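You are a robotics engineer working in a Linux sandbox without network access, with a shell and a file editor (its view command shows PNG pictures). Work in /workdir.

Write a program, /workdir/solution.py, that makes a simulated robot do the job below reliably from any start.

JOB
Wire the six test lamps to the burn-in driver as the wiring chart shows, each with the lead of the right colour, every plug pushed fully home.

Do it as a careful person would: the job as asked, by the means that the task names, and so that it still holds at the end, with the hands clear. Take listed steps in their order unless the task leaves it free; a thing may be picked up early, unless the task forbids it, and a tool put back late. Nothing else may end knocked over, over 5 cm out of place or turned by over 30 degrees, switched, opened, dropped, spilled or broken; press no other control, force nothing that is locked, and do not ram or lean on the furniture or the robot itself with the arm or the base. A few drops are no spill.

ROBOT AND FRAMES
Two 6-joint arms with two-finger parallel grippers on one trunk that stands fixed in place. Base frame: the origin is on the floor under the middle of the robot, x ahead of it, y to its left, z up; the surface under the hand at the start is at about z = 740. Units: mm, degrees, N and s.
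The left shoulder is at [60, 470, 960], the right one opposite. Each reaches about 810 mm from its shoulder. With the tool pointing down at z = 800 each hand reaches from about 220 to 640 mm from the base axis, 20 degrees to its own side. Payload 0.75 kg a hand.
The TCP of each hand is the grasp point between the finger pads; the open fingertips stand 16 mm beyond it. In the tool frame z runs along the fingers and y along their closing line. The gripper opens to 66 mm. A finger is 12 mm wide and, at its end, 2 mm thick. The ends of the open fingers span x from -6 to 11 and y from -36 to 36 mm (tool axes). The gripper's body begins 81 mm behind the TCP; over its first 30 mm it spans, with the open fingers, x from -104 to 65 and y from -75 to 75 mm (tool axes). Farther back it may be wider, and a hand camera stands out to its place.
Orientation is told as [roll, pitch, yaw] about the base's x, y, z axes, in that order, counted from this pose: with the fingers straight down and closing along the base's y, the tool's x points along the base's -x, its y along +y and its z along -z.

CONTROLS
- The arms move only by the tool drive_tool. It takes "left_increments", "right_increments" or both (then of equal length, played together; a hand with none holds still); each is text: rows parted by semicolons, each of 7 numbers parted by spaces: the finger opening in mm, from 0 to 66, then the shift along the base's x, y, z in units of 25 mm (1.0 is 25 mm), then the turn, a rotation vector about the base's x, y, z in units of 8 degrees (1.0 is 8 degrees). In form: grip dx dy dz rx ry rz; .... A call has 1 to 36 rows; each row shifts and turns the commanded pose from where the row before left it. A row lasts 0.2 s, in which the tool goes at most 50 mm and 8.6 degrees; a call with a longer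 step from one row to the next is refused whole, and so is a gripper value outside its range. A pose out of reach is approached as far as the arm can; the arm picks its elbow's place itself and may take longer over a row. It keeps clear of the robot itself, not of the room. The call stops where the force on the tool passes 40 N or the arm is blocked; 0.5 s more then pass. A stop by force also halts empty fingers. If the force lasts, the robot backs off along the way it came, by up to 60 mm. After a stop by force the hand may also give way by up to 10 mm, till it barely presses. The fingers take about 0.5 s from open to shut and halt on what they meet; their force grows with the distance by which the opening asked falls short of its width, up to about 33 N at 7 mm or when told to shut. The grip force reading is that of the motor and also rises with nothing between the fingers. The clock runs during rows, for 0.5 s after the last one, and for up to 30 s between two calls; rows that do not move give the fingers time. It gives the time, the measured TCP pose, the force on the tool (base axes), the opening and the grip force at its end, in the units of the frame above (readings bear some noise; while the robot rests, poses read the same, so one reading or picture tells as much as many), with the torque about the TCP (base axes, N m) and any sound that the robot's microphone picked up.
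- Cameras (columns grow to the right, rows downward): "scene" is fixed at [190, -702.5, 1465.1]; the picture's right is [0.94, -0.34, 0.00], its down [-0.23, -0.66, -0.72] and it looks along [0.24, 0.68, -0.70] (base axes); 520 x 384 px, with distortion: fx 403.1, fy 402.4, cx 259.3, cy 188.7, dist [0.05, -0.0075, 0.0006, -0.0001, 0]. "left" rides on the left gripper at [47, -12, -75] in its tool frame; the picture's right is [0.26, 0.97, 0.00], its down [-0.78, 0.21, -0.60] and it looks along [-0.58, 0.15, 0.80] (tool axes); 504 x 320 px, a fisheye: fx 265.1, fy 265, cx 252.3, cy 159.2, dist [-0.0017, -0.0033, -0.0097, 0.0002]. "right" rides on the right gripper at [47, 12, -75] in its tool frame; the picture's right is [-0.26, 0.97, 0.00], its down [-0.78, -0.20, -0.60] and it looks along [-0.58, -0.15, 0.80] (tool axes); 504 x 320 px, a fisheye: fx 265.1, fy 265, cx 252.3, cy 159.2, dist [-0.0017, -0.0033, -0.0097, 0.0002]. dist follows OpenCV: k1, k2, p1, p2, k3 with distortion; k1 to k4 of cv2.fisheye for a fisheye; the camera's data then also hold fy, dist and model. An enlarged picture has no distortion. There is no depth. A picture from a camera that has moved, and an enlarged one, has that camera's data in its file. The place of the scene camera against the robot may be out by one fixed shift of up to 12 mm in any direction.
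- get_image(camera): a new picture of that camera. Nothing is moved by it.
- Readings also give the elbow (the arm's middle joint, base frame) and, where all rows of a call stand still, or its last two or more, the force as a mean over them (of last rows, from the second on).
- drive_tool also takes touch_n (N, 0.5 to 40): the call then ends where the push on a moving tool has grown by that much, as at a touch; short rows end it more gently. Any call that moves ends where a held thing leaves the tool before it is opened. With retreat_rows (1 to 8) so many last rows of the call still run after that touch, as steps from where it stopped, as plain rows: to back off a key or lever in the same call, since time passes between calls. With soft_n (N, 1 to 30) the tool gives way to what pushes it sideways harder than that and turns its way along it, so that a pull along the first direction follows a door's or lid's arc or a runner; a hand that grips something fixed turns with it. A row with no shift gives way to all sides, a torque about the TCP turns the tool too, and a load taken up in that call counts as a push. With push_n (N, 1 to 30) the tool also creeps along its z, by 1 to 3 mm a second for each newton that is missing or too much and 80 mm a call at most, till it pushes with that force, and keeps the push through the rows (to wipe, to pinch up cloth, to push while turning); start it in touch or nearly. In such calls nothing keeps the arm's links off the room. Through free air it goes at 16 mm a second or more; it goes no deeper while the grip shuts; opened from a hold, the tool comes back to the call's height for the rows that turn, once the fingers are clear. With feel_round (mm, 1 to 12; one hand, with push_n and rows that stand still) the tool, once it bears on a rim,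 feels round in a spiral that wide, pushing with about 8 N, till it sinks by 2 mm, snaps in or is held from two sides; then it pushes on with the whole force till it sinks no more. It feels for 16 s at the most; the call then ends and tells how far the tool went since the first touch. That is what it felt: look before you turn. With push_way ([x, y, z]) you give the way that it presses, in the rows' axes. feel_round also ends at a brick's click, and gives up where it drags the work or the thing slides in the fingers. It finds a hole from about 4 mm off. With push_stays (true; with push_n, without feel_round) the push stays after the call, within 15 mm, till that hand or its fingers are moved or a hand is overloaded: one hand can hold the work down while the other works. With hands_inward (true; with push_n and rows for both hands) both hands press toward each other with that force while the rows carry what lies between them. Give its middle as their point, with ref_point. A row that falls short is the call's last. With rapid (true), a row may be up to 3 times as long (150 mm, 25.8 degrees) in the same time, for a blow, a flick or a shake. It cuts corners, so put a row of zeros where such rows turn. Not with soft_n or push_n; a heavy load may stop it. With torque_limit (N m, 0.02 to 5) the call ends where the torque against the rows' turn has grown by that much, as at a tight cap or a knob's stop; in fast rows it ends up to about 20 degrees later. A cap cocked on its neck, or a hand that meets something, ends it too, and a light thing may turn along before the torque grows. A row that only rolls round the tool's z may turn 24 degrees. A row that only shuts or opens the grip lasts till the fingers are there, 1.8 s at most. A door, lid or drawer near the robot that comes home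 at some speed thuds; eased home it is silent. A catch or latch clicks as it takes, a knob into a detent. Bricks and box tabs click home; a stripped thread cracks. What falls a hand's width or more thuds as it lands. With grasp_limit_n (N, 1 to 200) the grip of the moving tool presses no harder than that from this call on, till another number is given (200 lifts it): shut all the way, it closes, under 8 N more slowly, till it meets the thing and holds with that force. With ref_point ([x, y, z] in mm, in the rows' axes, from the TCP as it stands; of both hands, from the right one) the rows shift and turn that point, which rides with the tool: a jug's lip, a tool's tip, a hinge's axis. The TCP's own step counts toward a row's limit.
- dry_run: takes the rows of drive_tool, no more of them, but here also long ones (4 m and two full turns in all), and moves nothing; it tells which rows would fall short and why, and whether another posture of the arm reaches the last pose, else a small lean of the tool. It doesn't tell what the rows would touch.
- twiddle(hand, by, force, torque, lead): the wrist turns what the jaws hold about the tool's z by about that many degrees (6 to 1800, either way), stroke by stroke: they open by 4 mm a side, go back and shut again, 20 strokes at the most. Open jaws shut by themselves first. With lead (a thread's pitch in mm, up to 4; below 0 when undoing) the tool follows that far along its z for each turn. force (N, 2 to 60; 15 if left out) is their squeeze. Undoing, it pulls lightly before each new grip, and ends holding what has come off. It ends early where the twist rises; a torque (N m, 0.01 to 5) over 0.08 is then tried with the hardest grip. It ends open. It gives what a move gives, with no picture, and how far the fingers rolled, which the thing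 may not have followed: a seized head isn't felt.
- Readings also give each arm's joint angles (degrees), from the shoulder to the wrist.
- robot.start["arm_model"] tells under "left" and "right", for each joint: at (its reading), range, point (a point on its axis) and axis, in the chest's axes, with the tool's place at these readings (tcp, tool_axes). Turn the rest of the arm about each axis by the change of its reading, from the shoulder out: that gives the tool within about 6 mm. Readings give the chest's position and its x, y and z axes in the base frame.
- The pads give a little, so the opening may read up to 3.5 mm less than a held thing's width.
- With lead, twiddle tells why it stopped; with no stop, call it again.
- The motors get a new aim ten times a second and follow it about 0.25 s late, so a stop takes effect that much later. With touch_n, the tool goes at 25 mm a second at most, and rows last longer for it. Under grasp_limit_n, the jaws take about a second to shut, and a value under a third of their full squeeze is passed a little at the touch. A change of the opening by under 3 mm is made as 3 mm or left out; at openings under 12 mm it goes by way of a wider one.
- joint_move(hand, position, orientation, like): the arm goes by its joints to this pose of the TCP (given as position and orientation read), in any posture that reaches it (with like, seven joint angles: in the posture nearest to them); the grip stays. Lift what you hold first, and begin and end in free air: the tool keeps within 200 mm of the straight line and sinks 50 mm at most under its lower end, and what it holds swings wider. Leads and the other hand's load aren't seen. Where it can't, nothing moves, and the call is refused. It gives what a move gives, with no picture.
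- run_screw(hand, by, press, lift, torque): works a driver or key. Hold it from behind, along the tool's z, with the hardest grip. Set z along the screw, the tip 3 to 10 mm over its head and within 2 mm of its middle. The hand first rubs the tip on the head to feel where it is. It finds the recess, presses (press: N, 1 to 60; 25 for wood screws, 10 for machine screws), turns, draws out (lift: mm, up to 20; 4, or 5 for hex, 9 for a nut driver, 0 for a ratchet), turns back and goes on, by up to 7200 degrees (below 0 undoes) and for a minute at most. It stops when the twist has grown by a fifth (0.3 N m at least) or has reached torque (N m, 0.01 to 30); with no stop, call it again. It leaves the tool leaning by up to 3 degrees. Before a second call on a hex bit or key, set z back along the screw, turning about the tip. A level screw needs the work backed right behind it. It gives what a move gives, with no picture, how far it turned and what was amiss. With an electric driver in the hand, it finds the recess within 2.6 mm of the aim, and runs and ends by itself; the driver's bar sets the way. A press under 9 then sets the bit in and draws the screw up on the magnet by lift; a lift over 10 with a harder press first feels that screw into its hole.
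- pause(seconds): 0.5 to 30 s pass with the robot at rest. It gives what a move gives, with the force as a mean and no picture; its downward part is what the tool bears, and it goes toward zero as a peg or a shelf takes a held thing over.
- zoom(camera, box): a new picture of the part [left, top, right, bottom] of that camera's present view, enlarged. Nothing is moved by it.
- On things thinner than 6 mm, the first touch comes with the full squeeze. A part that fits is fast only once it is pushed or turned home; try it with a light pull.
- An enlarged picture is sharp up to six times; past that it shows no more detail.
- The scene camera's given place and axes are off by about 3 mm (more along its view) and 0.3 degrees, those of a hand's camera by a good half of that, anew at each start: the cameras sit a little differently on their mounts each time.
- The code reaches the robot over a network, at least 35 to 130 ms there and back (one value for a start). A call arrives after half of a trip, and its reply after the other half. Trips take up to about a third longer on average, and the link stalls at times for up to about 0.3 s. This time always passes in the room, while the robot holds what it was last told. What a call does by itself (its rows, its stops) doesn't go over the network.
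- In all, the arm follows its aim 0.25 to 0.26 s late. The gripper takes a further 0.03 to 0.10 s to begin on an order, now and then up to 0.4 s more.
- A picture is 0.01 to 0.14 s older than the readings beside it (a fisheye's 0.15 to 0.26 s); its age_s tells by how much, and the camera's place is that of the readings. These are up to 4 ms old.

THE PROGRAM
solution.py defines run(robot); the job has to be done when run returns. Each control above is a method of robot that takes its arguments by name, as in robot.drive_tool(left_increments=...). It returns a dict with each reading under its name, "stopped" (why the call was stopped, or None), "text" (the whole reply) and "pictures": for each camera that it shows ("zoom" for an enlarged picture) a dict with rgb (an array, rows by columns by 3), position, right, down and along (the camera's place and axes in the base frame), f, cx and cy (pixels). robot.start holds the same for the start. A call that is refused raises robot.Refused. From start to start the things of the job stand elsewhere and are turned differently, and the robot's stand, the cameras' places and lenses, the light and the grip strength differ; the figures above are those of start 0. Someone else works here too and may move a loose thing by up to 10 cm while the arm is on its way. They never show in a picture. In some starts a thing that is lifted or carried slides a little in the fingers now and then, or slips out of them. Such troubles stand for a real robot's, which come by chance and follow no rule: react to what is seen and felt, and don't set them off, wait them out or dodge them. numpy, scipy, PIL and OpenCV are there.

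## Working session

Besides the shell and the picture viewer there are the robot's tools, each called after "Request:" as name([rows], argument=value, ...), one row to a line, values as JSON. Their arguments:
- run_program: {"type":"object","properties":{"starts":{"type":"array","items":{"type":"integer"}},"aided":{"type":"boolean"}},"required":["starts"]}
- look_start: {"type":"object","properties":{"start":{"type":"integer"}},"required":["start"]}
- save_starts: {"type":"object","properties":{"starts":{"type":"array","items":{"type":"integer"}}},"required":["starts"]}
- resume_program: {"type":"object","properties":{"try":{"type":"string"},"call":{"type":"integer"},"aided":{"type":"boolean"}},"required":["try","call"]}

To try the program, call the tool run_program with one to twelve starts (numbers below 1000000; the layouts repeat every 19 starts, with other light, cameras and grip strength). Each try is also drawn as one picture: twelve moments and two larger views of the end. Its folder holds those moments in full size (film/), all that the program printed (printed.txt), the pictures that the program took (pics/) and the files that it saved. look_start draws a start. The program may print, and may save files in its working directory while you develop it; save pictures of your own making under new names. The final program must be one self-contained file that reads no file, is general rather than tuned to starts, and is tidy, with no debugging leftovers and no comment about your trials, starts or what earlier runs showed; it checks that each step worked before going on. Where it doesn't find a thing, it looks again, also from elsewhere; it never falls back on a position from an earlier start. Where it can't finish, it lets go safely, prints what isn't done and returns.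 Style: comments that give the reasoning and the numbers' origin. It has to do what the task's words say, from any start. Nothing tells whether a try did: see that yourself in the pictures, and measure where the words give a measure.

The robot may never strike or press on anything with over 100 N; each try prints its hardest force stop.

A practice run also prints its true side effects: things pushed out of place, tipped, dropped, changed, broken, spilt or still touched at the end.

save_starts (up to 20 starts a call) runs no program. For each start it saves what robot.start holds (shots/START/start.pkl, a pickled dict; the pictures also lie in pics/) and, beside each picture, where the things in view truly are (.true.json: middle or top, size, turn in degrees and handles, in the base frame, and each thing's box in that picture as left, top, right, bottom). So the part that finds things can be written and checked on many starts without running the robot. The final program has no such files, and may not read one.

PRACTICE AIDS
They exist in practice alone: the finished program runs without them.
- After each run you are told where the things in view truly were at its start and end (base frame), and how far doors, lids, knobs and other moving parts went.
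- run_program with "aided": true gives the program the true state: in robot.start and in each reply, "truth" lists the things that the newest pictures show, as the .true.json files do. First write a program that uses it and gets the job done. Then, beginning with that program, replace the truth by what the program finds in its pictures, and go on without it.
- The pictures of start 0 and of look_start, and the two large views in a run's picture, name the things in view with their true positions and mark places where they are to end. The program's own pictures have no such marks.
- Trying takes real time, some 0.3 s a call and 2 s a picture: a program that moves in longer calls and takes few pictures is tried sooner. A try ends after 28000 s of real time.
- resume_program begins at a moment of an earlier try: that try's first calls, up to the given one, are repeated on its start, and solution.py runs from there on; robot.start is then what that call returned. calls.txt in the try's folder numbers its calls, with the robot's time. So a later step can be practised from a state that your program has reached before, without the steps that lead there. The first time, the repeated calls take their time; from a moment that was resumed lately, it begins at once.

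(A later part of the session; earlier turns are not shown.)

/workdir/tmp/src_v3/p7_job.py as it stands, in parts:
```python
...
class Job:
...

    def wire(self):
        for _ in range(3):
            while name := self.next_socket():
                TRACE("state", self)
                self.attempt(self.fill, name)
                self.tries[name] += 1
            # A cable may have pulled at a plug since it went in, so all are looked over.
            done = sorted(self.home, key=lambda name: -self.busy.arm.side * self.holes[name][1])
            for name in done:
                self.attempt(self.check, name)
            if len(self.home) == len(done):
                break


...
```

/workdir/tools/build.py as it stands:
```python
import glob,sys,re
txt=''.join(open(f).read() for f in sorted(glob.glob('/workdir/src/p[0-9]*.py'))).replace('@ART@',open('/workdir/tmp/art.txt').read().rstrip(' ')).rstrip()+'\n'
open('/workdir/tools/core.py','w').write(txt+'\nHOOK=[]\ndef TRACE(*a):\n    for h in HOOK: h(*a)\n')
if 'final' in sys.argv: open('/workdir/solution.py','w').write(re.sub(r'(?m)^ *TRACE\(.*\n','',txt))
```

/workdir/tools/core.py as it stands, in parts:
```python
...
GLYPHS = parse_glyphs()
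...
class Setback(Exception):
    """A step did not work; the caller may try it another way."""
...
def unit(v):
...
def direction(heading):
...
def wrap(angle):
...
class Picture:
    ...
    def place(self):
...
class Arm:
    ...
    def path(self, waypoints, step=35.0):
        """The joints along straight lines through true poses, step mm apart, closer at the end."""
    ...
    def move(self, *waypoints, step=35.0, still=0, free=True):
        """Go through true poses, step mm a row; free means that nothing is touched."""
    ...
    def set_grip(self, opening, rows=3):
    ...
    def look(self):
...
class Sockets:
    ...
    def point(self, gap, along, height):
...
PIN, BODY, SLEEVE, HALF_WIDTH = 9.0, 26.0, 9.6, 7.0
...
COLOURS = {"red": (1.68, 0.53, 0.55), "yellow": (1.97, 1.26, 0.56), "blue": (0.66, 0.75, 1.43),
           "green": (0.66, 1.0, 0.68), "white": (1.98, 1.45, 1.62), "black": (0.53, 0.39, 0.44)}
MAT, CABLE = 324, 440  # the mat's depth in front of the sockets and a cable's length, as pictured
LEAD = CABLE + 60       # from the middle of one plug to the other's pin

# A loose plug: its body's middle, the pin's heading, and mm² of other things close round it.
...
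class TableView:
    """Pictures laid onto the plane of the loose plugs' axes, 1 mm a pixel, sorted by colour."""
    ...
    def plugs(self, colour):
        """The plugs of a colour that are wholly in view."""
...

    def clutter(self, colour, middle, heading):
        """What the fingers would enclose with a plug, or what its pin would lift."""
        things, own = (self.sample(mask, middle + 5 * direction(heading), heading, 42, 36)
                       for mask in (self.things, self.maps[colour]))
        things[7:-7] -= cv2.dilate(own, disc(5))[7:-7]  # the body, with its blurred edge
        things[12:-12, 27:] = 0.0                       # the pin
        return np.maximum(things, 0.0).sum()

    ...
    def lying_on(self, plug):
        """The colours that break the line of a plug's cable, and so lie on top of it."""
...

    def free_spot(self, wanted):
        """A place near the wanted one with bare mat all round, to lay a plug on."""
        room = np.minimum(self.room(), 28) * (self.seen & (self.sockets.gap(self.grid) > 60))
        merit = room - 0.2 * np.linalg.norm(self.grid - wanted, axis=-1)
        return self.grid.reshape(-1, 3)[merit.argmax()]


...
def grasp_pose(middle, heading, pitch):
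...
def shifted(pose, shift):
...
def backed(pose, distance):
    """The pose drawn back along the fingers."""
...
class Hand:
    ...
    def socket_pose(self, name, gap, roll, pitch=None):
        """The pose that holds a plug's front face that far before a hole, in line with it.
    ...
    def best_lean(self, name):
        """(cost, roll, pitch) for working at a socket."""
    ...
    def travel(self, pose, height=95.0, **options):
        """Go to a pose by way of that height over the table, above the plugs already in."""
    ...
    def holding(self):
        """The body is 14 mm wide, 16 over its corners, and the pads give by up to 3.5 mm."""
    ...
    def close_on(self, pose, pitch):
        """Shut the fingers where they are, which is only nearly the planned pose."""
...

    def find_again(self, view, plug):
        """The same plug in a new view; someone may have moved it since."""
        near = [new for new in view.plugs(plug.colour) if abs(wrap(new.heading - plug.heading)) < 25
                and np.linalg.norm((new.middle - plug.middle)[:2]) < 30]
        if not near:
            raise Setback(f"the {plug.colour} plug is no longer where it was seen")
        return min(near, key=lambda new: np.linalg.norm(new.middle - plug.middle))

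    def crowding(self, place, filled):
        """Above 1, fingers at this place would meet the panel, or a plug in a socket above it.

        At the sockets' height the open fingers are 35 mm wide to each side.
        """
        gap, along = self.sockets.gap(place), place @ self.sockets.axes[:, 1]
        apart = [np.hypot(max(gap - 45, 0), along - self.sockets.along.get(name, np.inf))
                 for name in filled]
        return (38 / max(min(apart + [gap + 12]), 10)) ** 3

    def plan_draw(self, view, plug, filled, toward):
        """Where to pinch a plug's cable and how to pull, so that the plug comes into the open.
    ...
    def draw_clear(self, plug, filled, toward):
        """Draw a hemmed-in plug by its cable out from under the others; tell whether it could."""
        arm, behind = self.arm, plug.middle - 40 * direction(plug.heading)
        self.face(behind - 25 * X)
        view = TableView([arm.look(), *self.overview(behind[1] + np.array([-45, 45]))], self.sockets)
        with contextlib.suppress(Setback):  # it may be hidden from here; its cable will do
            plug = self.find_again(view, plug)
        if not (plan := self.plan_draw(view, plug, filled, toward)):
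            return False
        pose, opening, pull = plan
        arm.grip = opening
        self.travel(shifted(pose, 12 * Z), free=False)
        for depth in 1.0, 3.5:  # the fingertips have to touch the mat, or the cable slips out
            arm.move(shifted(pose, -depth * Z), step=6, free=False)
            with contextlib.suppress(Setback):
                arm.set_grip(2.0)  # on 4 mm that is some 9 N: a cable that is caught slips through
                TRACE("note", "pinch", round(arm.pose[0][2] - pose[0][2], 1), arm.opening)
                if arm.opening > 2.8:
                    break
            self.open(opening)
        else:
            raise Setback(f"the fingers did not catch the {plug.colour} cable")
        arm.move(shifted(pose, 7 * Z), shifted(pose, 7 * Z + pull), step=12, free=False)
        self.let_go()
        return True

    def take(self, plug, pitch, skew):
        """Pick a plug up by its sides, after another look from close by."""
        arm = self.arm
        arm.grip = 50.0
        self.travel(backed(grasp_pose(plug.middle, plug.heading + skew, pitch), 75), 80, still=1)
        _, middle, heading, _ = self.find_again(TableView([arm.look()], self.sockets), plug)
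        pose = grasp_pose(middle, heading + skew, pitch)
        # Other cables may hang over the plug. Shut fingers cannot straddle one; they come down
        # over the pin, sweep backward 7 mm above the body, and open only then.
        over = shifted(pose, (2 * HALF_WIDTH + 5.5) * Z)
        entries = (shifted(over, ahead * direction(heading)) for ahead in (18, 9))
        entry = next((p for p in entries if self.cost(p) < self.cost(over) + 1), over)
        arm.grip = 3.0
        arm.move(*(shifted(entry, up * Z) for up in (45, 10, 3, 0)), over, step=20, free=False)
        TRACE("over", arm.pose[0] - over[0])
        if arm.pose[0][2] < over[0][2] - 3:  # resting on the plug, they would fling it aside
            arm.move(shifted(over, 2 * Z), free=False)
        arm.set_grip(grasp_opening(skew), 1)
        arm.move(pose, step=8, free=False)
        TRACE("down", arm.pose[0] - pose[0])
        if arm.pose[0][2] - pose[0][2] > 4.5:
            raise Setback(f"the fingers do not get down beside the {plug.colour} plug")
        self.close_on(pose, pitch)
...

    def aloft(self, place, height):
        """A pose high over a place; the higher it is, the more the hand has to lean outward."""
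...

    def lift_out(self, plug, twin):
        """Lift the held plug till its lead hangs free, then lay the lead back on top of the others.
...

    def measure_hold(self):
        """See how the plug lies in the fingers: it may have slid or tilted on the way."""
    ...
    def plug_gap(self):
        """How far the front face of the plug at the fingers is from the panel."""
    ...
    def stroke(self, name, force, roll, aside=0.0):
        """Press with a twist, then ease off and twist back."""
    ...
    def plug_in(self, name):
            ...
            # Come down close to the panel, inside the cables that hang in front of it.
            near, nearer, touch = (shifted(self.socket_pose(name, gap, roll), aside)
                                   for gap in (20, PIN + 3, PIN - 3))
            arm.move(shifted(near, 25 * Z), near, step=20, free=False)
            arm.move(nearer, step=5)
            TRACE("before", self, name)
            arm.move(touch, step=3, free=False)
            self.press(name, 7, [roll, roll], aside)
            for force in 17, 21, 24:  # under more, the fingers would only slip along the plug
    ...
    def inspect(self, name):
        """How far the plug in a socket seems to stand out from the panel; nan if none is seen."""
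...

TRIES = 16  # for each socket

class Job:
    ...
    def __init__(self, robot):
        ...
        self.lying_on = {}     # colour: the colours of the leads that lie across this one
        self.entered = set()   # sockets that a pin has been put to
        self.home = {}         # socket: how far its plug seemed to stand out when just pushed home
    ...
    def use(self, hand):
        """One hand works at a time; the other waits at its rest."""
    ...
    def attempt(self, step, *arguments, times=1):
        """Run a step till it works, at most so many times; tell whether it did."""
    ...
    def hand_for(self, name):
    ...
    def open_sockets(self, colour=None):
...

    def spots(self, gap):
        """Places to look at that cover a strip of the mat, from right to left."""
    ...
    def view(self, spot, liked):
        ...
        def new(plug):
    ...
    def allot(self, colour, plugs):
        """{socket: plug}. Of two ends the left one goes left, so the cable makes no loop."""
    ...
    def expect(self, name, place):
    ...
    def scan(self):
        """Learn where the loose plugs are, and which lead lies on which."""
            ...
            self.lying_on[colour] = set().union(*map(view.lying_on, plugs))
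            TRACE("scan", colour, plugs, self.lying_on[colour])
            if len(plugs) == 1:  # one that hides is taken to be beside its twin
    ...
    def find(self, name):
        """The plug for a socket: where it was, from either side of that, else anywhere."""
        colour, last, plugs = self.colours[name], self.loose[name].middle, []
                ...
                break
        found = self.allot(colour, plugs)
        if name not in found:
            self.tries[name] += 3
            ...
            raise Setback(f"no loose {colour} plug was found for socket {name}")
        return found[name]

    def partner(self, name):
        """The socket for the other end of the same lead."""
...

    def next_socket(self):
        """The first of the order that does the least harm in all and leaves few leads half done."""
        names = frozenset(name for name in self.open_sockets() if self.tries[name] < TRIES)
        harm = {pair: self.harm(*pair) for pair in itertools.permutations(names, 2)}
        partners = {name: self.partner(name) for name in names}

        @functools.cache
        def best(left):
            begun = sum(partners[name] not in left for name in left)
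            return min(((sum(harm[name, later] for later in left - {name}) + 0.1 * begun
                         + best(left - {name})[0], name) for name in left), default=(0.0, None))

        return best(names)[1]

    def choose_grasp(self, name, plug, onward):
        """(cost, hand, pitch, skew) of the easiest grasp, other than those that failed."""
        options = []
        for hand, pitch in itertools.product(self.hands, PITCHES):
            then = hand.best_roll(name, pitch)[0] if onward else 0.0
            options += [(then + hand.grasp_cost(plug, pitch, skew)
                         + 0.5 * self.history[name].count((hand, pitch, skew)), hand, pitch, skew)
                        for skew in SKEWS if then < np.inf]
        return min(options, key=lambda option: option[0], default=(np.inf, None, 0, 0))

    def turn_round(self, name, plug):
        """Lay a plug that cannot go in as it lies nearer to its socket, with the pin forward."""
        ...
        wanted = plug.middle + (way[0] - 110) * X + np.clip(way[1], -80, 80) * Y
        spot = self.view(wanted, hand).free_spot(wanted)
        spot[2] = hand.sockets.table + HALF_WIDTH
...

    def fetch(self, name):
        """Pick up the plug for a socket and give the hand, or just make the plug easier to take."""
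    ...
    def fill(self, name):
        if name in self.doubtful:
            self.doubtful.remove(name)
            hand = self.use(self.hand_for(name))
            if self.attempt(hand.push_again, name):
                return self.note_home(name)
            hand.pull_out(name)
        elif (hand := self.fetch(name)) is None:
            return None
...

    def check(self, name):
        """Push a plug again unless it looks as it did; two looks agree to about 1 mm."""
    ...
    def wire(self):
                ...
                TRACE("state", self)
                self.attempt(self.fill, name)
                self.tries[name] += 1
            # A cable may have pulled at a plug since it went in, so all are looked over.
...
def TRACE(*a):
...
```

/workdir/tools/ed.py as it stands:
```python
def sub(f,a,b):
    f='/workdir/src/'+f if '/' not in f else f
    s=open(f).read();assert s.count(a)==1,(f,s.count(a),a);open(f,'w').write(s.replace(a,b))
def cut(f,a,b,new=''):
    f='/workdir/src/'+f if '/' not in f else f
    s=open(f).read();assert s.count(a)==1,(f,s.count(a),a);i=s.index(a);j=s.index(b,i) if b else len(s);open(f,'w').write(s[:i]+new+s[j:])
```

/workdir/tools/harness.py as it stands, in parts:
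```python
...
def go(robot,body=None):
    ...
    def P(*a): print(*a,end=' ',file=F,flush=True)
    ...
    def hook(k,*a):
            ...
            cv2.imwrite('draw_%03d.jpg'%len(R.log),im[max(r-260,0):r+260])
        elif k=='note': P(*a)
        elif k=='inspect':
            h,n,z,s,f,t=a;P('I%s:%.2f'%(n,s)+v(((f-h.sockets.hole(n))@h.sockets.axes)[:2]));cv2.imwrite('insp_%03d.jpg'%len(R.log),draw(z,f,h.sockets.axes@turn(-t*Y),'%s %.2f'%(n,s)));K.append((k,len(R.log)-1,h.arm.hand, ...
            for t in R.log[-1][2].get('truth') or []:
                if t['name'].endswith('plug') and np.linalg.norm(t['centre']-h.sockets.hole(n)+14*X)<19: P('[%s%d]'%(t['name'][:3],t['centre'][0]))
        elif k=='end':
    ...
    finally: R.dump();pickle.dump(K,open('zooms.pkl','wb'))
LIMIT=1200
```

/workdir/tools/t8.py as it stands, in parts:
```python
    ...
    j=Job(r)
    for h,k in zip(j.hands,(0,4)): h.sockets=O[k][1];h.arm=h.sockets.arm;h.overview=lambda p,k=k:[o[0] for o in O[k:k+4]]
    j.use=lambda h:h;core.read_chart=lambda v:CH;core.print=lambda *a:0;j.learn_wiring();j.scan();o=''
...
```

Request:
run_program(starts=[0,3,5,12,16,17], aided=true)

```text
start 0: the program ran to its end; ended at 188 s after 135 calls; force stops 0; side effects: none; picture: runs/028_start0/film.png
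truly, at the start (base frame, mm): red lead middle [332.0, 166.0, 745.0]; red plug middle [446.0, 146.0, 747.0], turned -117.0 degrees; red plug middle [445.0, 91.0, 747.0], turned -116.0 degrees; yellow lead middle [291.0, 231.0, 744.0]; yellow plug middle [430.0, 257.0, 747.0], turned -90.0 degrees; yellow plug middle [395.0, 195.0, 747.0], turned -84.0 degrees; blue lead middle [348.0, 21.0, 743.0]; blue plug middle [473.0, 45.0, 747.0], turned -93.0 degrees; blue plug middle [470.0, -15.0, 747.0], turned -93.0 degrees; white lead middle [271.0, -367.0, 743.0]; white plug middle [387.0, -314.0, 747.0], turned -79.0 degrees; white plug middle [398.0, -373.0, 747.0], turned -79.0 degrees; green lead middle [358.0, -130.0, 743.0]; green plug middle [483.0, -102.0, 747.0], turned -91.0 degrees; green plug middle [480.0, -163.0, 747.0], turned -92.0 degrees; black lead middle [276.0, -220.0, 760.0]
truly, at the end (base frame, mm): red lead middle [296.0, 106.0, 743.0]; red plug middle [386.0, 137.0, 747.0], turned -110.0 degrees; yellow lead middle [300.0, 242.0, 745.0]; yellow plug middle [420.0, 278.0, 747.0], turned 114.0 degrees; yellow plug middle [383.0, 160.0, 747.0], turned 38.0 degrees; blue lead middle [348.0, 21.0, 743.0]; white lead middle [271.0, -367.0, 743.0]; white plug middle [387.0, -314.0, 747.0], turned -79.0 degrees; white plug middle [398.0, -373.0, 747.0], turned -79.0 degrees; green lead middle [358.0, -130.0, 743.0]; green plug middle [480.0, -163.0, 747.0], turned -92.0 degrees; black lead middle [276.0, -220.0, 760.0]; black plug middle [395.0, -220.0, 747.0], turned -89.0 degrees; black plug middle [392.0, -269.0, 747.0], turned -100.0 degrees; red filter middle [410.0, 661.0, 746.0], turned -90.0 degrees; spot reflector middle [505.0, 661.0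, 757.0], turned -90.0 degrees
lift red 1 left 0.0 {'yellow'}
red(290,151,838) red(326,167,1271)
red(518,124,841) red(472,144,1277)
{}
#136 t 188.1 real 214 heard [] snaps 0

start 3: the program ran to its end; ended at 194 s after 138 calls; force stops 0; side effects: none; picture: runs/028_start3/film.png
truly, at the start (base frame, mm): red lead middle [359.0, 145.0, 743.0]; red plug middle [482.0, 176.0, 747.0], turned -89.0 degrees; red plug middle [483.0, 116.0, 747.0], turned -90.0 degrees; yellow lead middle [284.0, 314.0, 743.0]; yellow plug middle [409.0, 296.0, 747.0], turned -111.0 degrees; yellow plug middle [387.0, 240.0, 747.0], turned -112.0 degrees; blue lead middle [324.0, 29.0, 744.0]; blue plug middle [451.0, 48.0, 747.0], turned -96.0 degrees; blue plug middle [443.0, -12.0, 747.0], turned -97.0 degrees; white lead middle [338.0, -368.0, 743.0]; white plug middle [457.0, -348.0, 747.0], turned -94.0 degrees; white plug middle [465.0, -409.0, 747.0], turned -101.0 degrees; green lead middle [302.0, -39.0, 744.0]; green plug middle [423.0, -50.0, 747.0], turned -109.0 degrees; green plug middle [413.0, -110.0, 747.0], turned -111.0 degrees; black lead middle [328.0, -228.0, 745.0]
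truly, at the end (base frame, mm): red lead middle [359.0, 145.0, 743.0]; red plug middle [482.0, 176.0, 747.0], turned -89.0 degrees; red plug middle [483.0, 116.0, 747.0], turned -90.0 degrees; yellow lead middle [284.0, 314.0, 743.0]; yellow plug middle [409.0, 296.0, 747.0], turned -111.0 degrees; yellow plug middle [387.0, 240.0, 747.0], turned -112.0 degrees; blue lead middle [331.0, -24.0, 743.0]; blue plug middle [451.0, 44.0, 747.0], turned -70.0 degrees; blue plug middle [444.0, -14.0, 747.0], turned -66.0 degrees; white lead middle [338.0, -368.0, 743.0]; white plug middle [457.0, -348.0, 747.0], turned -94.0 degrees; white plug middle [465.0, -409.0, 747.0], turned -101.0 degrees; green lead middle [282.0, -51.0, 744.0]; green plug middle [419.0, -41.0, 748.0], turned -96.0 degrees; green plug middle [386.0, -97.0, 747.0], turned -84.0 degrees; black lead middle [328.0, -228.0, 745.0]
lift green 5 right 0.3 {'blue'}
gre(303,-29,1281) gre(245,-5,852)
gre(454,-94,1279) gre(363,-65,846)
{'blue': {'green'}}
#139 t 193.6 real 227 heard [] snaps 0

start 5: the program ran to its end; ended at 245 s after 171 calls; force stops 0; side effects: none; picture: runs/028_start5/film.png
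truly, at the start (base frame, mm): red lead middle [279.0, 146.0, 744.0]; red plug middle [401.0, 121.0, 747.0], turned -113.0 degrees; red plug middle [384.0, 75.0, 747.0], turned -112.0 degrees; yellow lead middle [324.0, 199.0, 744.0]; yellow plug middle [442.0, 247.0, 747.0], turned -81.0 degrees; yellow plug middle [449.0, 189.0, 747.0], turned -84.0 degrees; blue lead middle [308.0, -42.0, 744.0]; blue plug middle [421.0, 16.0, 747.0], turned -71.0 degrees; blue plug middle [434.0, -36.0, 747.0], turned -77.0 degrees; white lead middle [310.0, -356.0, 743.0]; white plug middle [437.0, -356.0, 747.0], turned -104.0 degrees; white plug middle [423.0, -414.0, 747.0], turned -104.0 degrees; green lead middle [293.0, -118.0, 744.0]; green plug middle [415.0, -106.0, 747.0], turned -98.0 degrees; green plug middle [416.0, -162.0, 747.0], turned -101.0 degrees; black lead middle [323.0, -250.0, 743.0]
truly, at the end (base frame, mm): red lead middle [274.0, 101.0, 745.0]; red plug middle [376.0, 121.0, 747.0], turned -113.0 degrees; red plug middle [412.0, 79.0, 748.0], turned -87.0 degrees; yellow lead middle [277.0, 158.0, 743.0]; yellow plug middle [389.0, 204.0, 747.0], turned -79.0 degrees; yellow plug middle [400.0, 181.0, 747.0], turned -70.0 degrees; blue lead middle [351.0, -106.0, 743.0]; white lead middle [310.0, -356.0, 743.0]; white plug middle [437.0, -356.0, 747.0], turned -104.0 degrees; white plug middle [423.0, -414.0, 747.0], turned -104.0 degrees; green lead middle [267.0, -88.0, 744.0]; green plug middle [347.0, -139.0, 747.0], turned -80.0 degrees; black lead middle [323.0, -250.0, 743.0]; black plug middle [448.0, -277.0, 747.0], turned -89.0 degrees; red filter middle [410.0, 661.0, 746.0], turned -90.0 degrees; spot reflector middle [505.0,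 661.0, 757.0], turned -90.0 degrees
lift green 5 right 0.0 {'blue'}
gre(297,-105,1276) gre(205,-71,852)
gre(454,-150,1275) gre(414,-153,837)
{'red': {'yellow'}, 'yellow': {'red'}, 'blue': {'green'}}
lift red 1 left 0.0 {'yellow'}
red(268,124,846) red(281,138,1276)
red(389,120,838) red(452,130,1279)
{'yellow': {'red'}, 'blue': {'green'}}
#172 t 244.9 real 305 heard [] snaps 0

start 12: the program ran to its end; ended at 246 s after 174 calls; force stops 0; side effects: none; picture: runs/028_start12/film.png
truly, at the start (base frame, mm): red lead middle [288.0, 88.0, 744.0]; red plug middle [387.0, 165.0, 747.0], turned -66.0 degrees; red plug middle [415.0, 113.0, 747.0], turned -68.0 degrees; yellow lead middle [328.0, 260.0, 743.0]; yellow plug middle [447.0, 304.0, 747.0], turned -83.0 degrees; yellow plug middle [454.0, 244.0, 747.0], turned -83.0 degrees; blue lead middle [297.0, 23.0, 744.0]; blue plug middle [423.0, 41.0, 747.0], turned -93.0 degrees; blue plug middle [417.0, -19.0, 747.0], turned -96.0 degrees; white lead middle [289.0, -335.0, 744.0]; white plug middle [408.0, -337.0, 747.0], turned -107.0 degrees; white plug middle [410.0, -389.0, 747.0], turned -103.0 degrees; green lead middle [347.0, -89.0, 743.0]; green plug middle [472.0, -67.0, 747.0], turned -94.0 degrees; green plug middle [468.0, -127.0, 747.0], turned -94.0 degrees; black lead middle [321.0, -264.0, 744.0]
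truly, at the end (base frame, mm): red lead middle [253.0, -15.0, 744.0]; red plug middle [329.0, 77.0, 747.0], turned 146.0 degrees; red plug middle [346.0, 68.0, 748.0], turned 129.0 degrees; yellow lead middle [328.0, 260.0, 743.0]; yellow plug middle [447.0, 304.0, 747.0], turned -83.0 degrees; yellow plug middle [454.0, 244.0, 747.0], turned -83.0 degrees; blue lead middle [278.0, -16.0, 747.0]; blue plug middle [364.0, 55.0, 748.0], turned -85.0 degrees; blue plug middle [422.0, -11.0, 748.0], turned -83.0 degrees; white lead middle [275.0, -307.0, 744.0]; white plug middle [417.0, -322.0, 748.0], turned -103.0 degrees; white plug middle [343.0, -411.0, 747.0], turned -119.0 degrees; green lead middle [347.0, -89.0, 743.0]; green plug middle [472.0, -67.0, 747.0], turned -94.0 degrees; green plug middle [468.0, -127.0, 747.0], turned -94.0 degrees; black lead middle [341.0, -311.0, 743.0]
lift blue 3 right 0.3 {'red'}
blu(253,39,846) blu(302,30,1280)
blu(386,105,844) blu(460,59,1281)
{'red': {'blue'}, 'green': {'blue'}, 'white': {'black'}, 'black': {'white'}}
lift white 4 right 0.0 {'black'}
whi(306,-327,1278) whi(202,-301,848)
whi(463,-384,1280) whi(467,-397,837)
{'red': {'blue'}, 'green': {'blue'}, 'black': {'white'}}
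#175 t 246.3 real 317 heard [] snaps 0

start 16: the program ran to its end; ended at 175 s after 128 calls; force stops 0; side effects: none; picture: runs/028_start16/film.png
truly, at the start (base frame, mm): red lead middle [293.0, 131.0, 743.0]; red plug middle [416.0, 165.0, 747.0], turned -88.0 degrees; red plug middle [418.0, 105.0, 747.0], turned -88.0 degrees; yellow lead middle [266.0, 308.0, 743.0]; yellow plug middle [386.0, 267.0, 747.0], turned -122.0 degrees; yellow plug middle [354.0, 216.0, 747.0], turned -122.0 degrees; blue lead middle [356.0, 3.0, 743.0]; blue plug middle [482.0, 25.0, 747.0], turned -94.0 degrees; blue plug middle [478.0, -35.0, 747.0], turned -94.0 degrees; white lead middle [337.0, -350.0, 743.0]; white plug middle [463.0, -335.0, 747.0], turned -97.0 degrees; white plug middle [456.0, -394.0, 747.0], turned -97.0 degrees; green lead middle [358.0, -145.0, 744.0]; green plug middle [472.0, -103.0, 747.0], turned -83.0 degrees; green plug middle [487.0, -144.0, 747.0], turned -83.0 degrees; black lead middle [350.0, -177.0, 745.0]
truly, at the end (base frame, mm): red lead middle [293.0, 131.0, 743.0]; red plug middle [416.0, 165.0, 747.0], turned -88.0 degrees; red plug middle [418.0, 105.0, 747.0], turned -88.0 degrees; yellow lead middle [266.0, 308.0, 743.0]; yellow plug middle [386.0, 267.0, 747.0], turned -122.0 degrees; yellow plug middle [354.0, 216.0, 747.0], turned -122.0 degrees; blue lead middle [356.0, 3.0, 743.0]; blue plug middle [482.0, 25.0, 747.0], turned -94.0 degrees; blue plug middle [478.0, -35.0, 747.0], turned -94.0 degrees; white lead middle [337.0, -350.0, 743.0]; white plug middle [463.0, -335.0, 747.0], turned -97.0 degrees; white plug middle [456.0, -394.0, 747.0], turned -97.0 degrees; green lead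 middle [319.0, -93.0, 744.0]; green plug middle [461.0, -93.0, 748.0], turned -99.0 degrees; green plug middle [412.0, -152.0, 747.0], turned -91.0 degrees; black lead middle [477.0, -86.0, 746.0]
lift green 5 right 0.0 {'black'}
gre(360,-130,1278) gre(372,-132,842)
gre(498,-149,1278) gre(435,-109,836)
{}
#129 t 174.4 real 209 heard [] snaps 0

start 17: the program ran to its end; ended at 176 s after 132 calls; force stops 0; side effects: bi blue lead is still touched; picture: runs/028_start17/film.png
truly, at the start (base frame, mm): red lead middle [286.0, 128.0, 743.0]; red plug middle [413.0, 133.0, 747.0], turned -101.0 degrees; red plug middle [401.0, 74.0, 747.0], turned -101.0 degrees; yellow lead middle [321.0, 246.0, 743.0]; yellow plug middle [445.0, 274.0, 747.0], turned -91.0 degrees; yellow plug middle [444.0, 213.0, 747.0], turned -91.0 degrees; blue lead middle [292.0, -44.0, 744.0]; blue plug middle [400.0, 23.0, 747.0], turned -74.0 degrees; blue plug middle [419.0, -33.0, 747.0], turned -75.0 degrees; white lead middle [316.0, -368.0, 743.0]; white plug middle [443.0, -355.0, 747.0], turned -98.0 degrees; white plug middle [434.0, -414.0, 747.0], turned -98.0 degrees; green lead middle [294.0, -77.0, 744.0]; green plug middle [420.0, -79.0, 747.0], turned -106.0 degrees; green plug middle [407.0, -137.0, 747.0], turned -100.0 degrees; black lead middle [361.0, -189.0, 743.0]
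truly, at the end (base frame, mm): red lead middle [286.0, 128.0, 743.0]; red plug middle [401.0, 74.0, 747.0], turned -101.0 degrees; yellow lead middle [321.0, 246.0, 743.0]; yellow plug middle [445.0, 274.0, 747.0], turned -91.0 degrees; blue lead middle [208.0, -83.0, 799.0]; blue plug middle [288.0, -15.0, 748.0], turned 134.0 degrees; blue plug middle [303.0, -61.0, 749.0], turned 82.0 degrees; white lead middle [316.0, -368.0, 743.0]; white plug middle [443.0, -355.0, 747.0], turned -98.0 degrees; white plug middle [434.0, -414.0, 747.0], turned -98.0 degrees; green lead middle [273.0, -97.0, 760.0]; green plug middle [411.0, -82.0, 750.0], turned -96.0 degrees; green plug middle [369.0, -136.0, 747.0], turned -78.0 degrees; black lead middle [361.0, -189.0, 743.0]; black plug middle [483.0, -144.0, 747.0], turned -89.0 degrees; black plug middle [484.0, -204.0, 747.0], turned -90.0 degrees
lift green 5 right 0.0 {'blue'}
gre(292,-69,1273) gre(269,-47,846)
gre(446,-133,1276) gre(368,-120,841)
{'green': {'blue'}}
#133 t 175.7 real 244 heard [] snaps 0
```

```bash
cd /workdir && python3 tools/mont.py tmp/m.png 2 0.9 runs/028_start{0,3}/top_1.jpg runs/028_start{5,12}/top_2.jpg runs/028_start{16,17}/top_1.jpg; python3 tools/mont.py tmp/m2.png 3 1 runs/028_start{16,17,3}/shot*.jpg
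```

```text
(no output)
```

View /workdir/tmp/m.png

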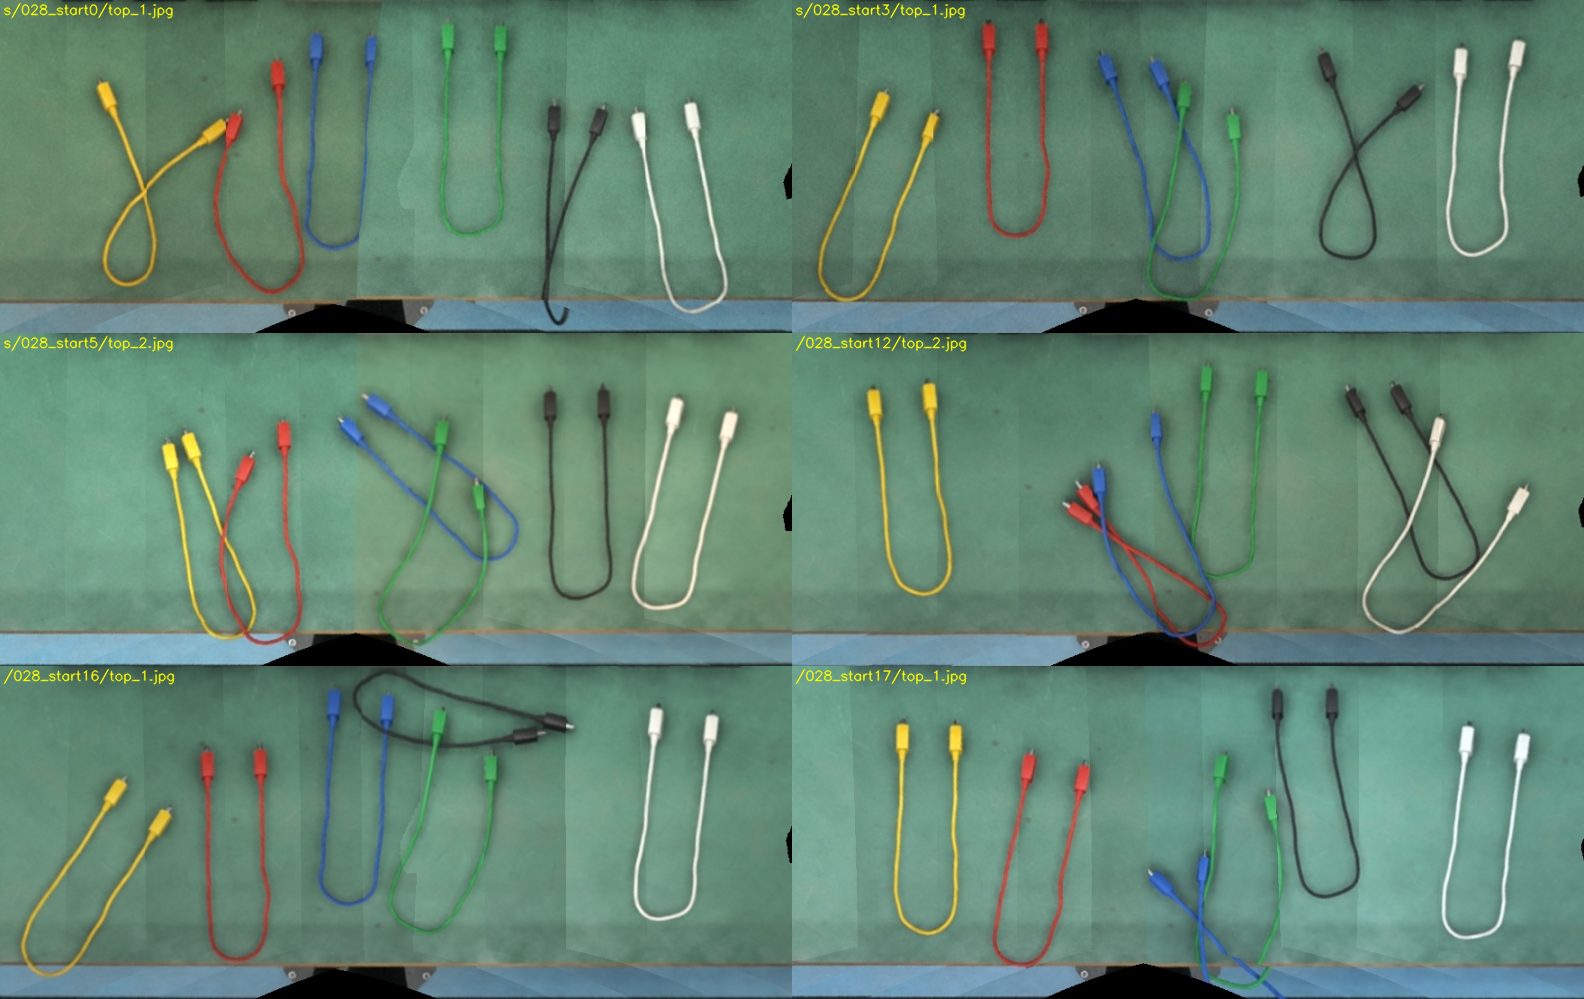

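View /workdir/tmp/m2.png

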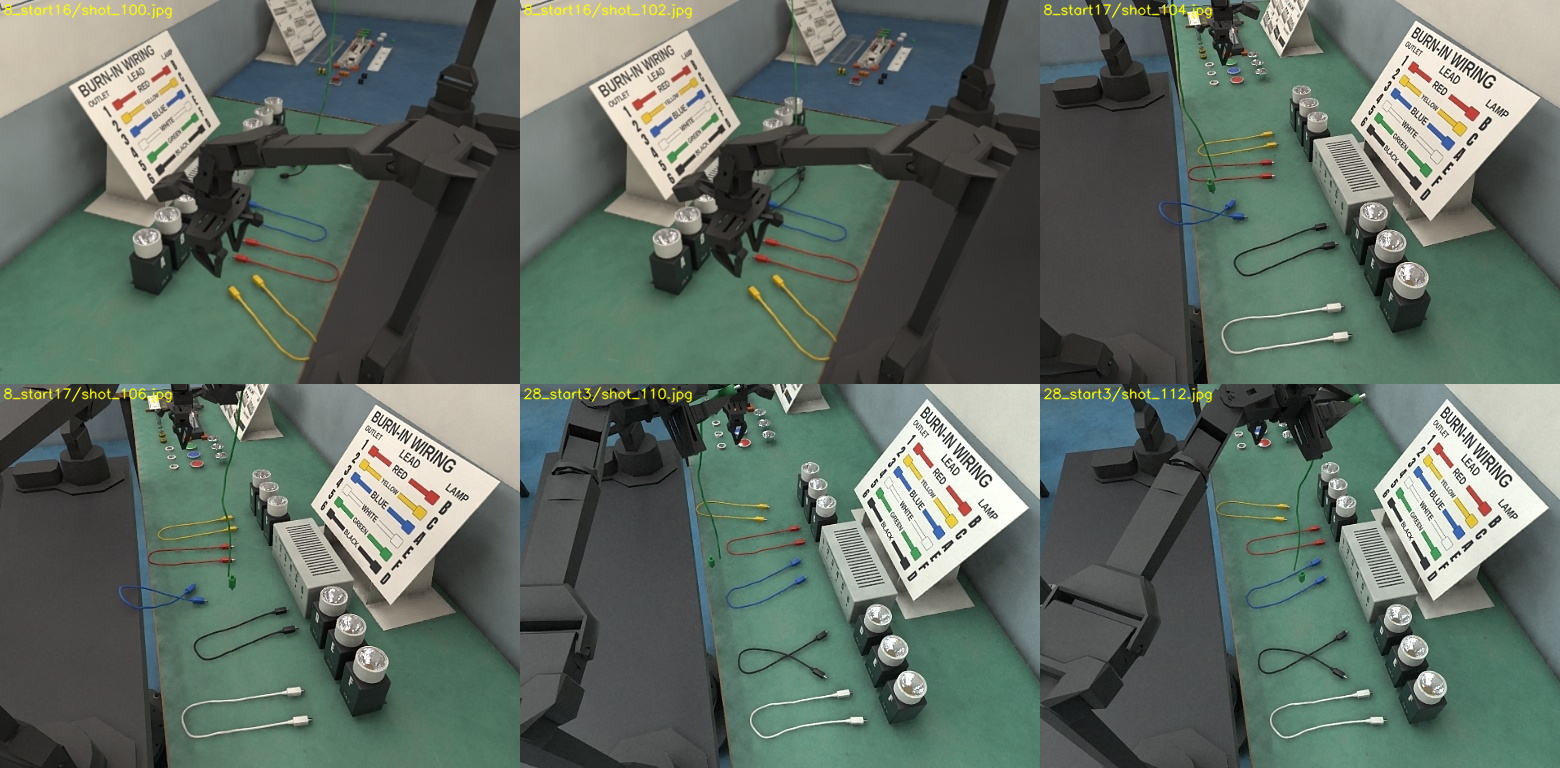

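```bash
cd /workdir && python3 - <<'E'
import sys; sys.path.insert(0,'tools')
from ed import *
cut('p6_hand.py','    def lift_out(self, plug, twin):','    def measure_hold(self):','''    def lift_out(self, colour, wanted):
        """Lift the held plug till its lead hangs free, and lay the far end down near a place.

        That end trails out from under the other leads, whichever way they were linked.
        """
        arm = self.arm
        under = self.sockets.point(120, arm.side * max(arm.side * arm.pose[0][1], 30), 0)
        self.travel(self.aloft(under, 200), step=20, still=1, free=False)
        spot = TableView([arm.look()], self.sockets).free_spot(colour, wanted)
        spot[1] = arm.side * max(arm.side * spot[1], -40)  # the arm reaches no farther up there
        TRACE("note", "LIFT", np.round(spot[:2]))
        arm.move(self.aloft(under, CABLE + 120), step=20, still=2, free=False)
        TRACE("shot", self)
        if not self.holding():
            raise Setback(f"the {colour} lead is caught fast")
        # The far plug touches down on its pin and topples toward the hand. Drawn on a little,
        # it comes to lie pin forward, 120 mm ahead of a hand that is 310 mm up.
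        arm.move(*(self.aloft(spot + ahead * X, height) for ahead, height in
                   ((60, CABLE + 70), (60, CABLE + 10), (-120, 310))), step=15, free=False)
        return spot

    def pull_out(self, name, gap):
        """Take a plug that stands gap mm out from its socket, to set it in afresh."""
        _, roll, pitch = self.best_lean(name)
        pose = self.socket_pose(name, gap, roll, pitch)
        self.arm.grip = 30.0
        self.travel(backed(pose, 45))
        self.arm.move(shifted(pose, -gap / 4 * Z), step=12, free=False)  # half in, it droops
        self.close_on(pose, pitch)
        for force in -14, -20, -26, -30:
            if self.plug_gap() < PIN:
                self.stroke(name, force, roll)
        self.arm.move(self.socket_pose(name, 35, roll), step=5, free=False)
        if not self.holding():
            raise Setback(f"the plug did not come out of socket {name}")
        below = self.sockets.point(80, self.sockets.along[name], HALF_WIDTH)
        self.source = grasp_pose(below, self.sockets.heading, pitch)

''')
sub('p4_plug.py','''LEAD = CABLE + 60       # from the middle of one plug to the other's pin
''','')
cut('p4_plug.py','    def free_spot(self, wanted):',None,'''    def free_spot(self, colour, wanted):
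        """A place near the wanted one with no other lead round it, to lay a plug on."""
        bare = cv2.medianBlur(np.uint8(self.things == self.maps[colour]), 3)
        room = np.minimum(cv2.distanceTransform(bare, cv2.DIST_L2, 3), 28)
        room *= self.seen & (np.abs(self.sockets.gap(self.grid) - 120) < 50)
        merit = room - 0.2 * np.linalg.norm(self.grid - wanted, axis=-1)
        return self.grid.reshape(-1, 3)[merit.argmax()].copy()


''')
# pinch: fingers never sweep over the mat
cut('p6_hand.py','''        self.travel(shifted(pose, 12 * Z), free=False)
''','''        arm.move(shifted(pose, 7 * Z), shifted''','''        self.travel(shifted(pose, 14 * Z), free=False)
        # The fingertips have to touch the mat, or the cable slips out under them. They jam if
        # they rub far over it, so they do most of their closing and opening just above it.
        for depth in 1.0, 3.0:
            arm.move(shifted(pose, 4 * Z), step=6, free=False)
            arm.set_grip(16.0, 1)
            arm.move(shifted(pose, -depth * Z), step=6, free=False)
            with contextlib.suppress(Setback):
                arm.set_grip(2.0)  # on 4 mm that is some 9 N: a cable that is caught slips through
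            TRACE("note", "pinch", round(arm.pose[0][2] - pose[0][2], 1), arm.opening)
            if arm.opening > 2.8:
                break
        else:
            arm.move(shifted(pose, 7 * Z), free=False)
            raise Setback(f"the fingers did not catch the {plug.colour} cable")
''')
sub('p6_hand.py','''    def take(self, plug, pitch, skew):
        """Pick a plug up by its sides, after another look from close by."""''','''    def take(self, plug, pitch, skew, insist=False):
        """Pick a plug up by its sides, after another look from close by.

        If it is not seen from there, it has been moved; insist, if it is only hidden.
        """''')
sub('p6_hand.py','''        _, middle, heading, _ = self.find_again(TableView([arm.look()], self.sockets), plug)
''','''        seen = TableView([arm.look()], self.sockets).find_again(plug)
        if not (seen or insist):
            raise Setback(f"the {plug.colour} plug is no longer where it was seen")
        _, middle, heading, _ = seen or plug
''')
cut('p6_hand.py','    def find_again(self, view, plug):','    def crowding(')
sub('p6_hand.py','''        with contextlib.suppress(Setback):  # it may be hidden from here; its cable will do
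            plug = self.find_again(view, plug)
        if not (plan := self.plan_draw(view, plug, filled, toward)):''','''        if not (plan := self.plan_draw(view, view.find_again(plug) or plug, filled, toward)):''')
sub('p4_plug.py','''    def clutter(self''','''    def find_again(self, plug):
        """The same plug as this view shows it, or None."""
        near = [new for new in self.plugs(plug.colour) if abs(wrap(new.heading - plug.heading)) < 25
                and np.linalg.norm((new.middle - plug.middle)[:2]) < 30]
        return min(near, key=lambda new: np.linalg.norm(new.middle - plug.middle), default=None)

    def clutter(self''')
sub('p6_hand.py','''            near, nearer, touch = (shifted(self.socket_pose(name, gap, roll), aside)
                                   for gap in (20, PIN + 3, PIN - 3))
            arm.move(shifted(near, 25 * Z), near, step=20, free=False)
            arm.move(nearer, step=5)
            TRACE("before", self, name)
            arm.move(touch, step=3, free=False)
''','''            near, nearer = (shifted(self.socket_pose(name, gap, roll), aside) for gap in (20, 12))
            arm.move(shifted(near, 25 * Z), near, step=20, free=False)
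            arm.move(nearer, step=5)
            for _ in range(3):  # a taut cable holds the soft arm back, so it has to aim beyond
                if abs(short := (nearer[0] - arm.pose[0]) @ left) > 1.5:
                    TRACE("note", "taut", round(short, 1))
                    aside = aside + np.clip(short, -5, 5) * left
                    arm.move(shifted(self.socket_pose(name, 12, roll), aside), step=3, free=False)
            TRACE("before", self, name)
            arm.move(shifted(self.socket_pose(name, PIN - 3, roll), aside), step=3, free=False)
''')
# job
sub('p7_job.py','''        self.entered = set()''','''        self.crossed = {colour: set() for colour in COLOURS}  # leads it may be linked with
        self.entered = set()''')
sub('p7_job.py','''            TRACE("scan", colour''','''            for other in self.lying_on[colour]:
                if self.loose_ends(colour) == self.loose_ends(other) == 2:
                    self.crossed[colour].add(other)
                    self.crossed[other].add(colour)
            TRACE("scan", colour''')
sub('p7_job.py','''    def spots(self, gap):''','''    def loose_ends(self, colour):
        return len(self.open_sockets(colour))

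    def spots(self, gap):''')
cut('p7_job.py','''    def next_socket(self):''','''    def choose_grasp(''','''    def next_socket(self):
        """The first of the order that does the least harm in all and leaves few leads half done.

        Of two leads that cross, one is wired first. Held at both ends, it then stays in place
        while the other is lifted out, whereas a loose one would be dragged along.
        """
        names = frozenset(name for name in self.open_sockets() if self.tries[name] < TRIES)
        harm = {pair: self.harm(*pair) for pair in itertools.permutations(names, 2)}

        @functools.cache
        def best(left):
            ends = collections.Counter(self.colours[name] for name in left)
            orders = []
            for name in left:
                others = {ends[other] for other in self.crossed[self.colours[name]]}
                cost = 0.1 * list(ends.values()).count(1) + 3 * (1 in others) + (others >= {0, 2})
                cost += sum(harm[name, later] for later in left - {name}) + best(left - {name})[0]
                orders.append((cost, name))
            return min(orders, default=(0.0, None))

        return best(names)[1]

''')
sub('p7_job.py','free_spot(wanted)','free_spot(plug.colour, wanted)')
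cut('p7_job.py','''    def fetch(self, name):''','''    def check(self, name):''','''    def hemmed_in(self, name):
        plug = self.loose[name]
        return (plug.clutter > 25 or self.busy.crowding(plug.middle, self.home) > 1
                or self.choose_grasp(name, plug, onward=True)[0] > 3)

    def fetch(self, name):
        """Pick up the plug for a socket and give the hand, or just make the plug easier to take."""
        plug, history = self.loose[name], self.history[name]
        cost, hand, pitch, skew = self.choose_grasp(name, plug, onward=True)
        TRACE("fill", self, name, plug, cost, pitch, skew, hand, self.busy.crowding(plug.middle, self.home))
        missed = [step not in ("draw", "held") for step in history]
        if (any(missed[-1:]) or self.hemmed_in(name)) and history[-2:] != ["draw", "draw"]:
            history.append("draw")
            if self.busy.draw_clear(plug, self.home, self.holes[name][1]):
                self.expect(name, plug.middle - 50 * direction(plug.heading))
                return None
        if cost > 5:
            self.turn_round(name, plug)
            return None
        history.append((hand, pitch, skew))
        self.use(hand).take(plug, pitch, skew, insist=any(missed[-3:]))
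        history.append("held")
        return hand

    def note_home(self, name):
        self.home[name] = np.nan
        self.home[name] = self.use(self.hand_for(name)).inspect(name)

    def lift_out(self, name):
        """Free the lead whose plug for this socket is in the hand from all the others."""
        colour, other = self.colours[name], self.partner(name)
        wanted = self.holes[name] - 120 * X + 80 * unit(self.holes[other] - self.holes[name])
        linked, self.crossed[colour] = self.crossed[colour], set()
        for lead in linked:
            self.crossed[lead].discard(colour)
        self.expect(other, self.busy.lift_out(colour, wanted))
        self.lying_on[colour] = set()
        self.history[other].append("held")

    def insert(self, name):
        colour = self.colours[name]
        self.entered.add(name)
        if self.attempt(self.busy.plug_in, name):
            self.note_home(name)
            if not self.loose_ends(colour) and any(map(self.loose_ends, self.crossed[colour])):
                self.scan()  # it has dragged those along
        elif np.isfinite(self.use(self.hand_for(name)).inspect(name)):
            self.doubtful.add(name)

    def fill(self, name):
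        self.find(name)
        colour = self.colours[name]
        caught = self.loose_ends(colour) == 2 and 0 in map(self.loose_ends, self.crossed[colour])
        if caught:  # either end will do to lift it by
            name = min((name, self.partner(name)), key=self.hemmed_in)
        if self.fetch(name):
            if caught:
                self.lift_out(name)
            self.insert(name)

    def reseat(self, name):
        """Push a plug that hangs in its socket; if it will not go home, set it in afresh."""
        self.doubtful.remove(name)
        hand = self.use(self.hand_for(name))
        if self.attempt(hand.push_again, name):
            self.note_home(name)
        else:
            hand.pull_out(name, 4)
            self.insert(name)

    def start_over(self, name):
        """Unplug a lead whose other end is trapped or will not reach, free it, and plug it in."""
        del self.home[name]
        self.doubtful.add(name)
        self.use(self.hand_for(name)).pull_out(name, 0)
        self.doubtful.remove(name)
        self.lift_out(name)
        self.insert(name)

''')
sub('p7_job.py','''                self.attempt(self.fill, name)
''','''                if name in self.doubtful:
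                    self.attempt(self.reseat, name)
                elif self.tries[name] % 6 == 5 and self.partner(name) in self.home:
                    self.attempt(self.start_over, self.partner(name))
                else:
                    self.attempt(self.fill, name)
''')
sub('p7_job.py','''        found = self.allot(colour, plugs)
        if name not in found:''','''        if name not in self.allot(colour, plugs):''')
sub('p7_job.py','''        return found[name]
''','')
sub('p7_job.py','''"""The plug for a socket: where it was,''','''"""Look for a socket's plug: where it was,''')
sub('p7_job.py','TRIES = 16','TRIES = 17')
sub('tools/harness.py',"        elif k=='note': P(*a)\n","""        elif k=='note': P(*a)
        elif k=='shot' and 'truth' in R.start:
            x=R.get_image(camera='scene');cv2.imwrite('shot_%03d.jpg'%len(R.log),np.uint8(x['pictures']['scene']['rgb'])[...,::-1])
            P(*['%s(%d,%d,%d)'%(t['name'][:3],*t['centre']) for t in x['truth'] if t['name'].endswith('plug') and 1200>t['centre'][2]>756 and abs(t['centre'][0]-517)>2])
""")
sub('tools/harness.py','LIMIT=1200','LIMIT=1500')
E
python3 tools/build.py; python3 tools/undef.py tools/core.py; cp tools/sol_dev.py solution.py; sed -i 's/(0,4))/(0,len(O)\/\/2))/; s/O\[k:k+4\]/O[k:k+len(O)\/\/2]/' tools/t8.py; python3 tools/t8.py 0 1 3 4 5 6 9 10 12 13 16 17 18
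```

```text
unused globals {'run', 'CORNERS'}
long [997, 1086, 1098, 1573]
0 5F3A1B2C6DE4 {'red': {'yellow'}, 'yellow': {'red'}}
1 54EF3A1B6DC2 {'red': {'blue'}}
3 6D3A54EFB12C {'blue': {'green'}, 'green': {'blue'}}
4 F53A6D4EB12C {'red': {'yellow'}, 'yellow': {'red'}}
5 5F3A1B2C6D4E {'red': {'yellow'}, 'yellow': {'red'}, 'blue': {'green'}, 'green': {'blue'}}
6 4EFD6512BC3A {'blue': {'red'}}
9 6D3A1B2C54EF {'green': {'black'}}
10 F53A6D1B2CE4 {'red': {'blue'}, 'black': {'white'}}
12 F53A6DE412BC {'red': {'blue'}, 'white': {'black'}, 'black': {'white'}}
13 F53A2CE46DB1 {'red': {'yellow'}, 'black': {'white'}}
16 3A1B6D54EFC2 {'green': {'black'}, 'black': {'green'}}
17 5F6D3A4E12BC {'blue': {'green'}, 'green': {'blue'}}
18 6D4E5F3AB12C {'green': {'black'}, 'black': {'green'}}
```

```bash
cd /workdir && python3 - <<'E'
import sys; sys.path.insert(0,'tools')
from ed import *
sub('p7_job.py','''                elif self.tries[name] % 6 == 5 and self.partner(name) in self.home:
''','''                elif self.tries[name] >= patience[name] and self.partner(name) in self.home:
                    patience[name] += 6
''')
sub('p7_job.py','''    def wire(self):
''','''    def wire(self):
        patience = dict.fromkeys(GLYPHS, 5)  # tries before a lead is started over
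''')
sub('p7_job.py','TRIES = 17','TRIES = 22')
E
python3 tools/build.py; rm runs/02[0-5]*/log.pkl
```

```text
(no output)
```

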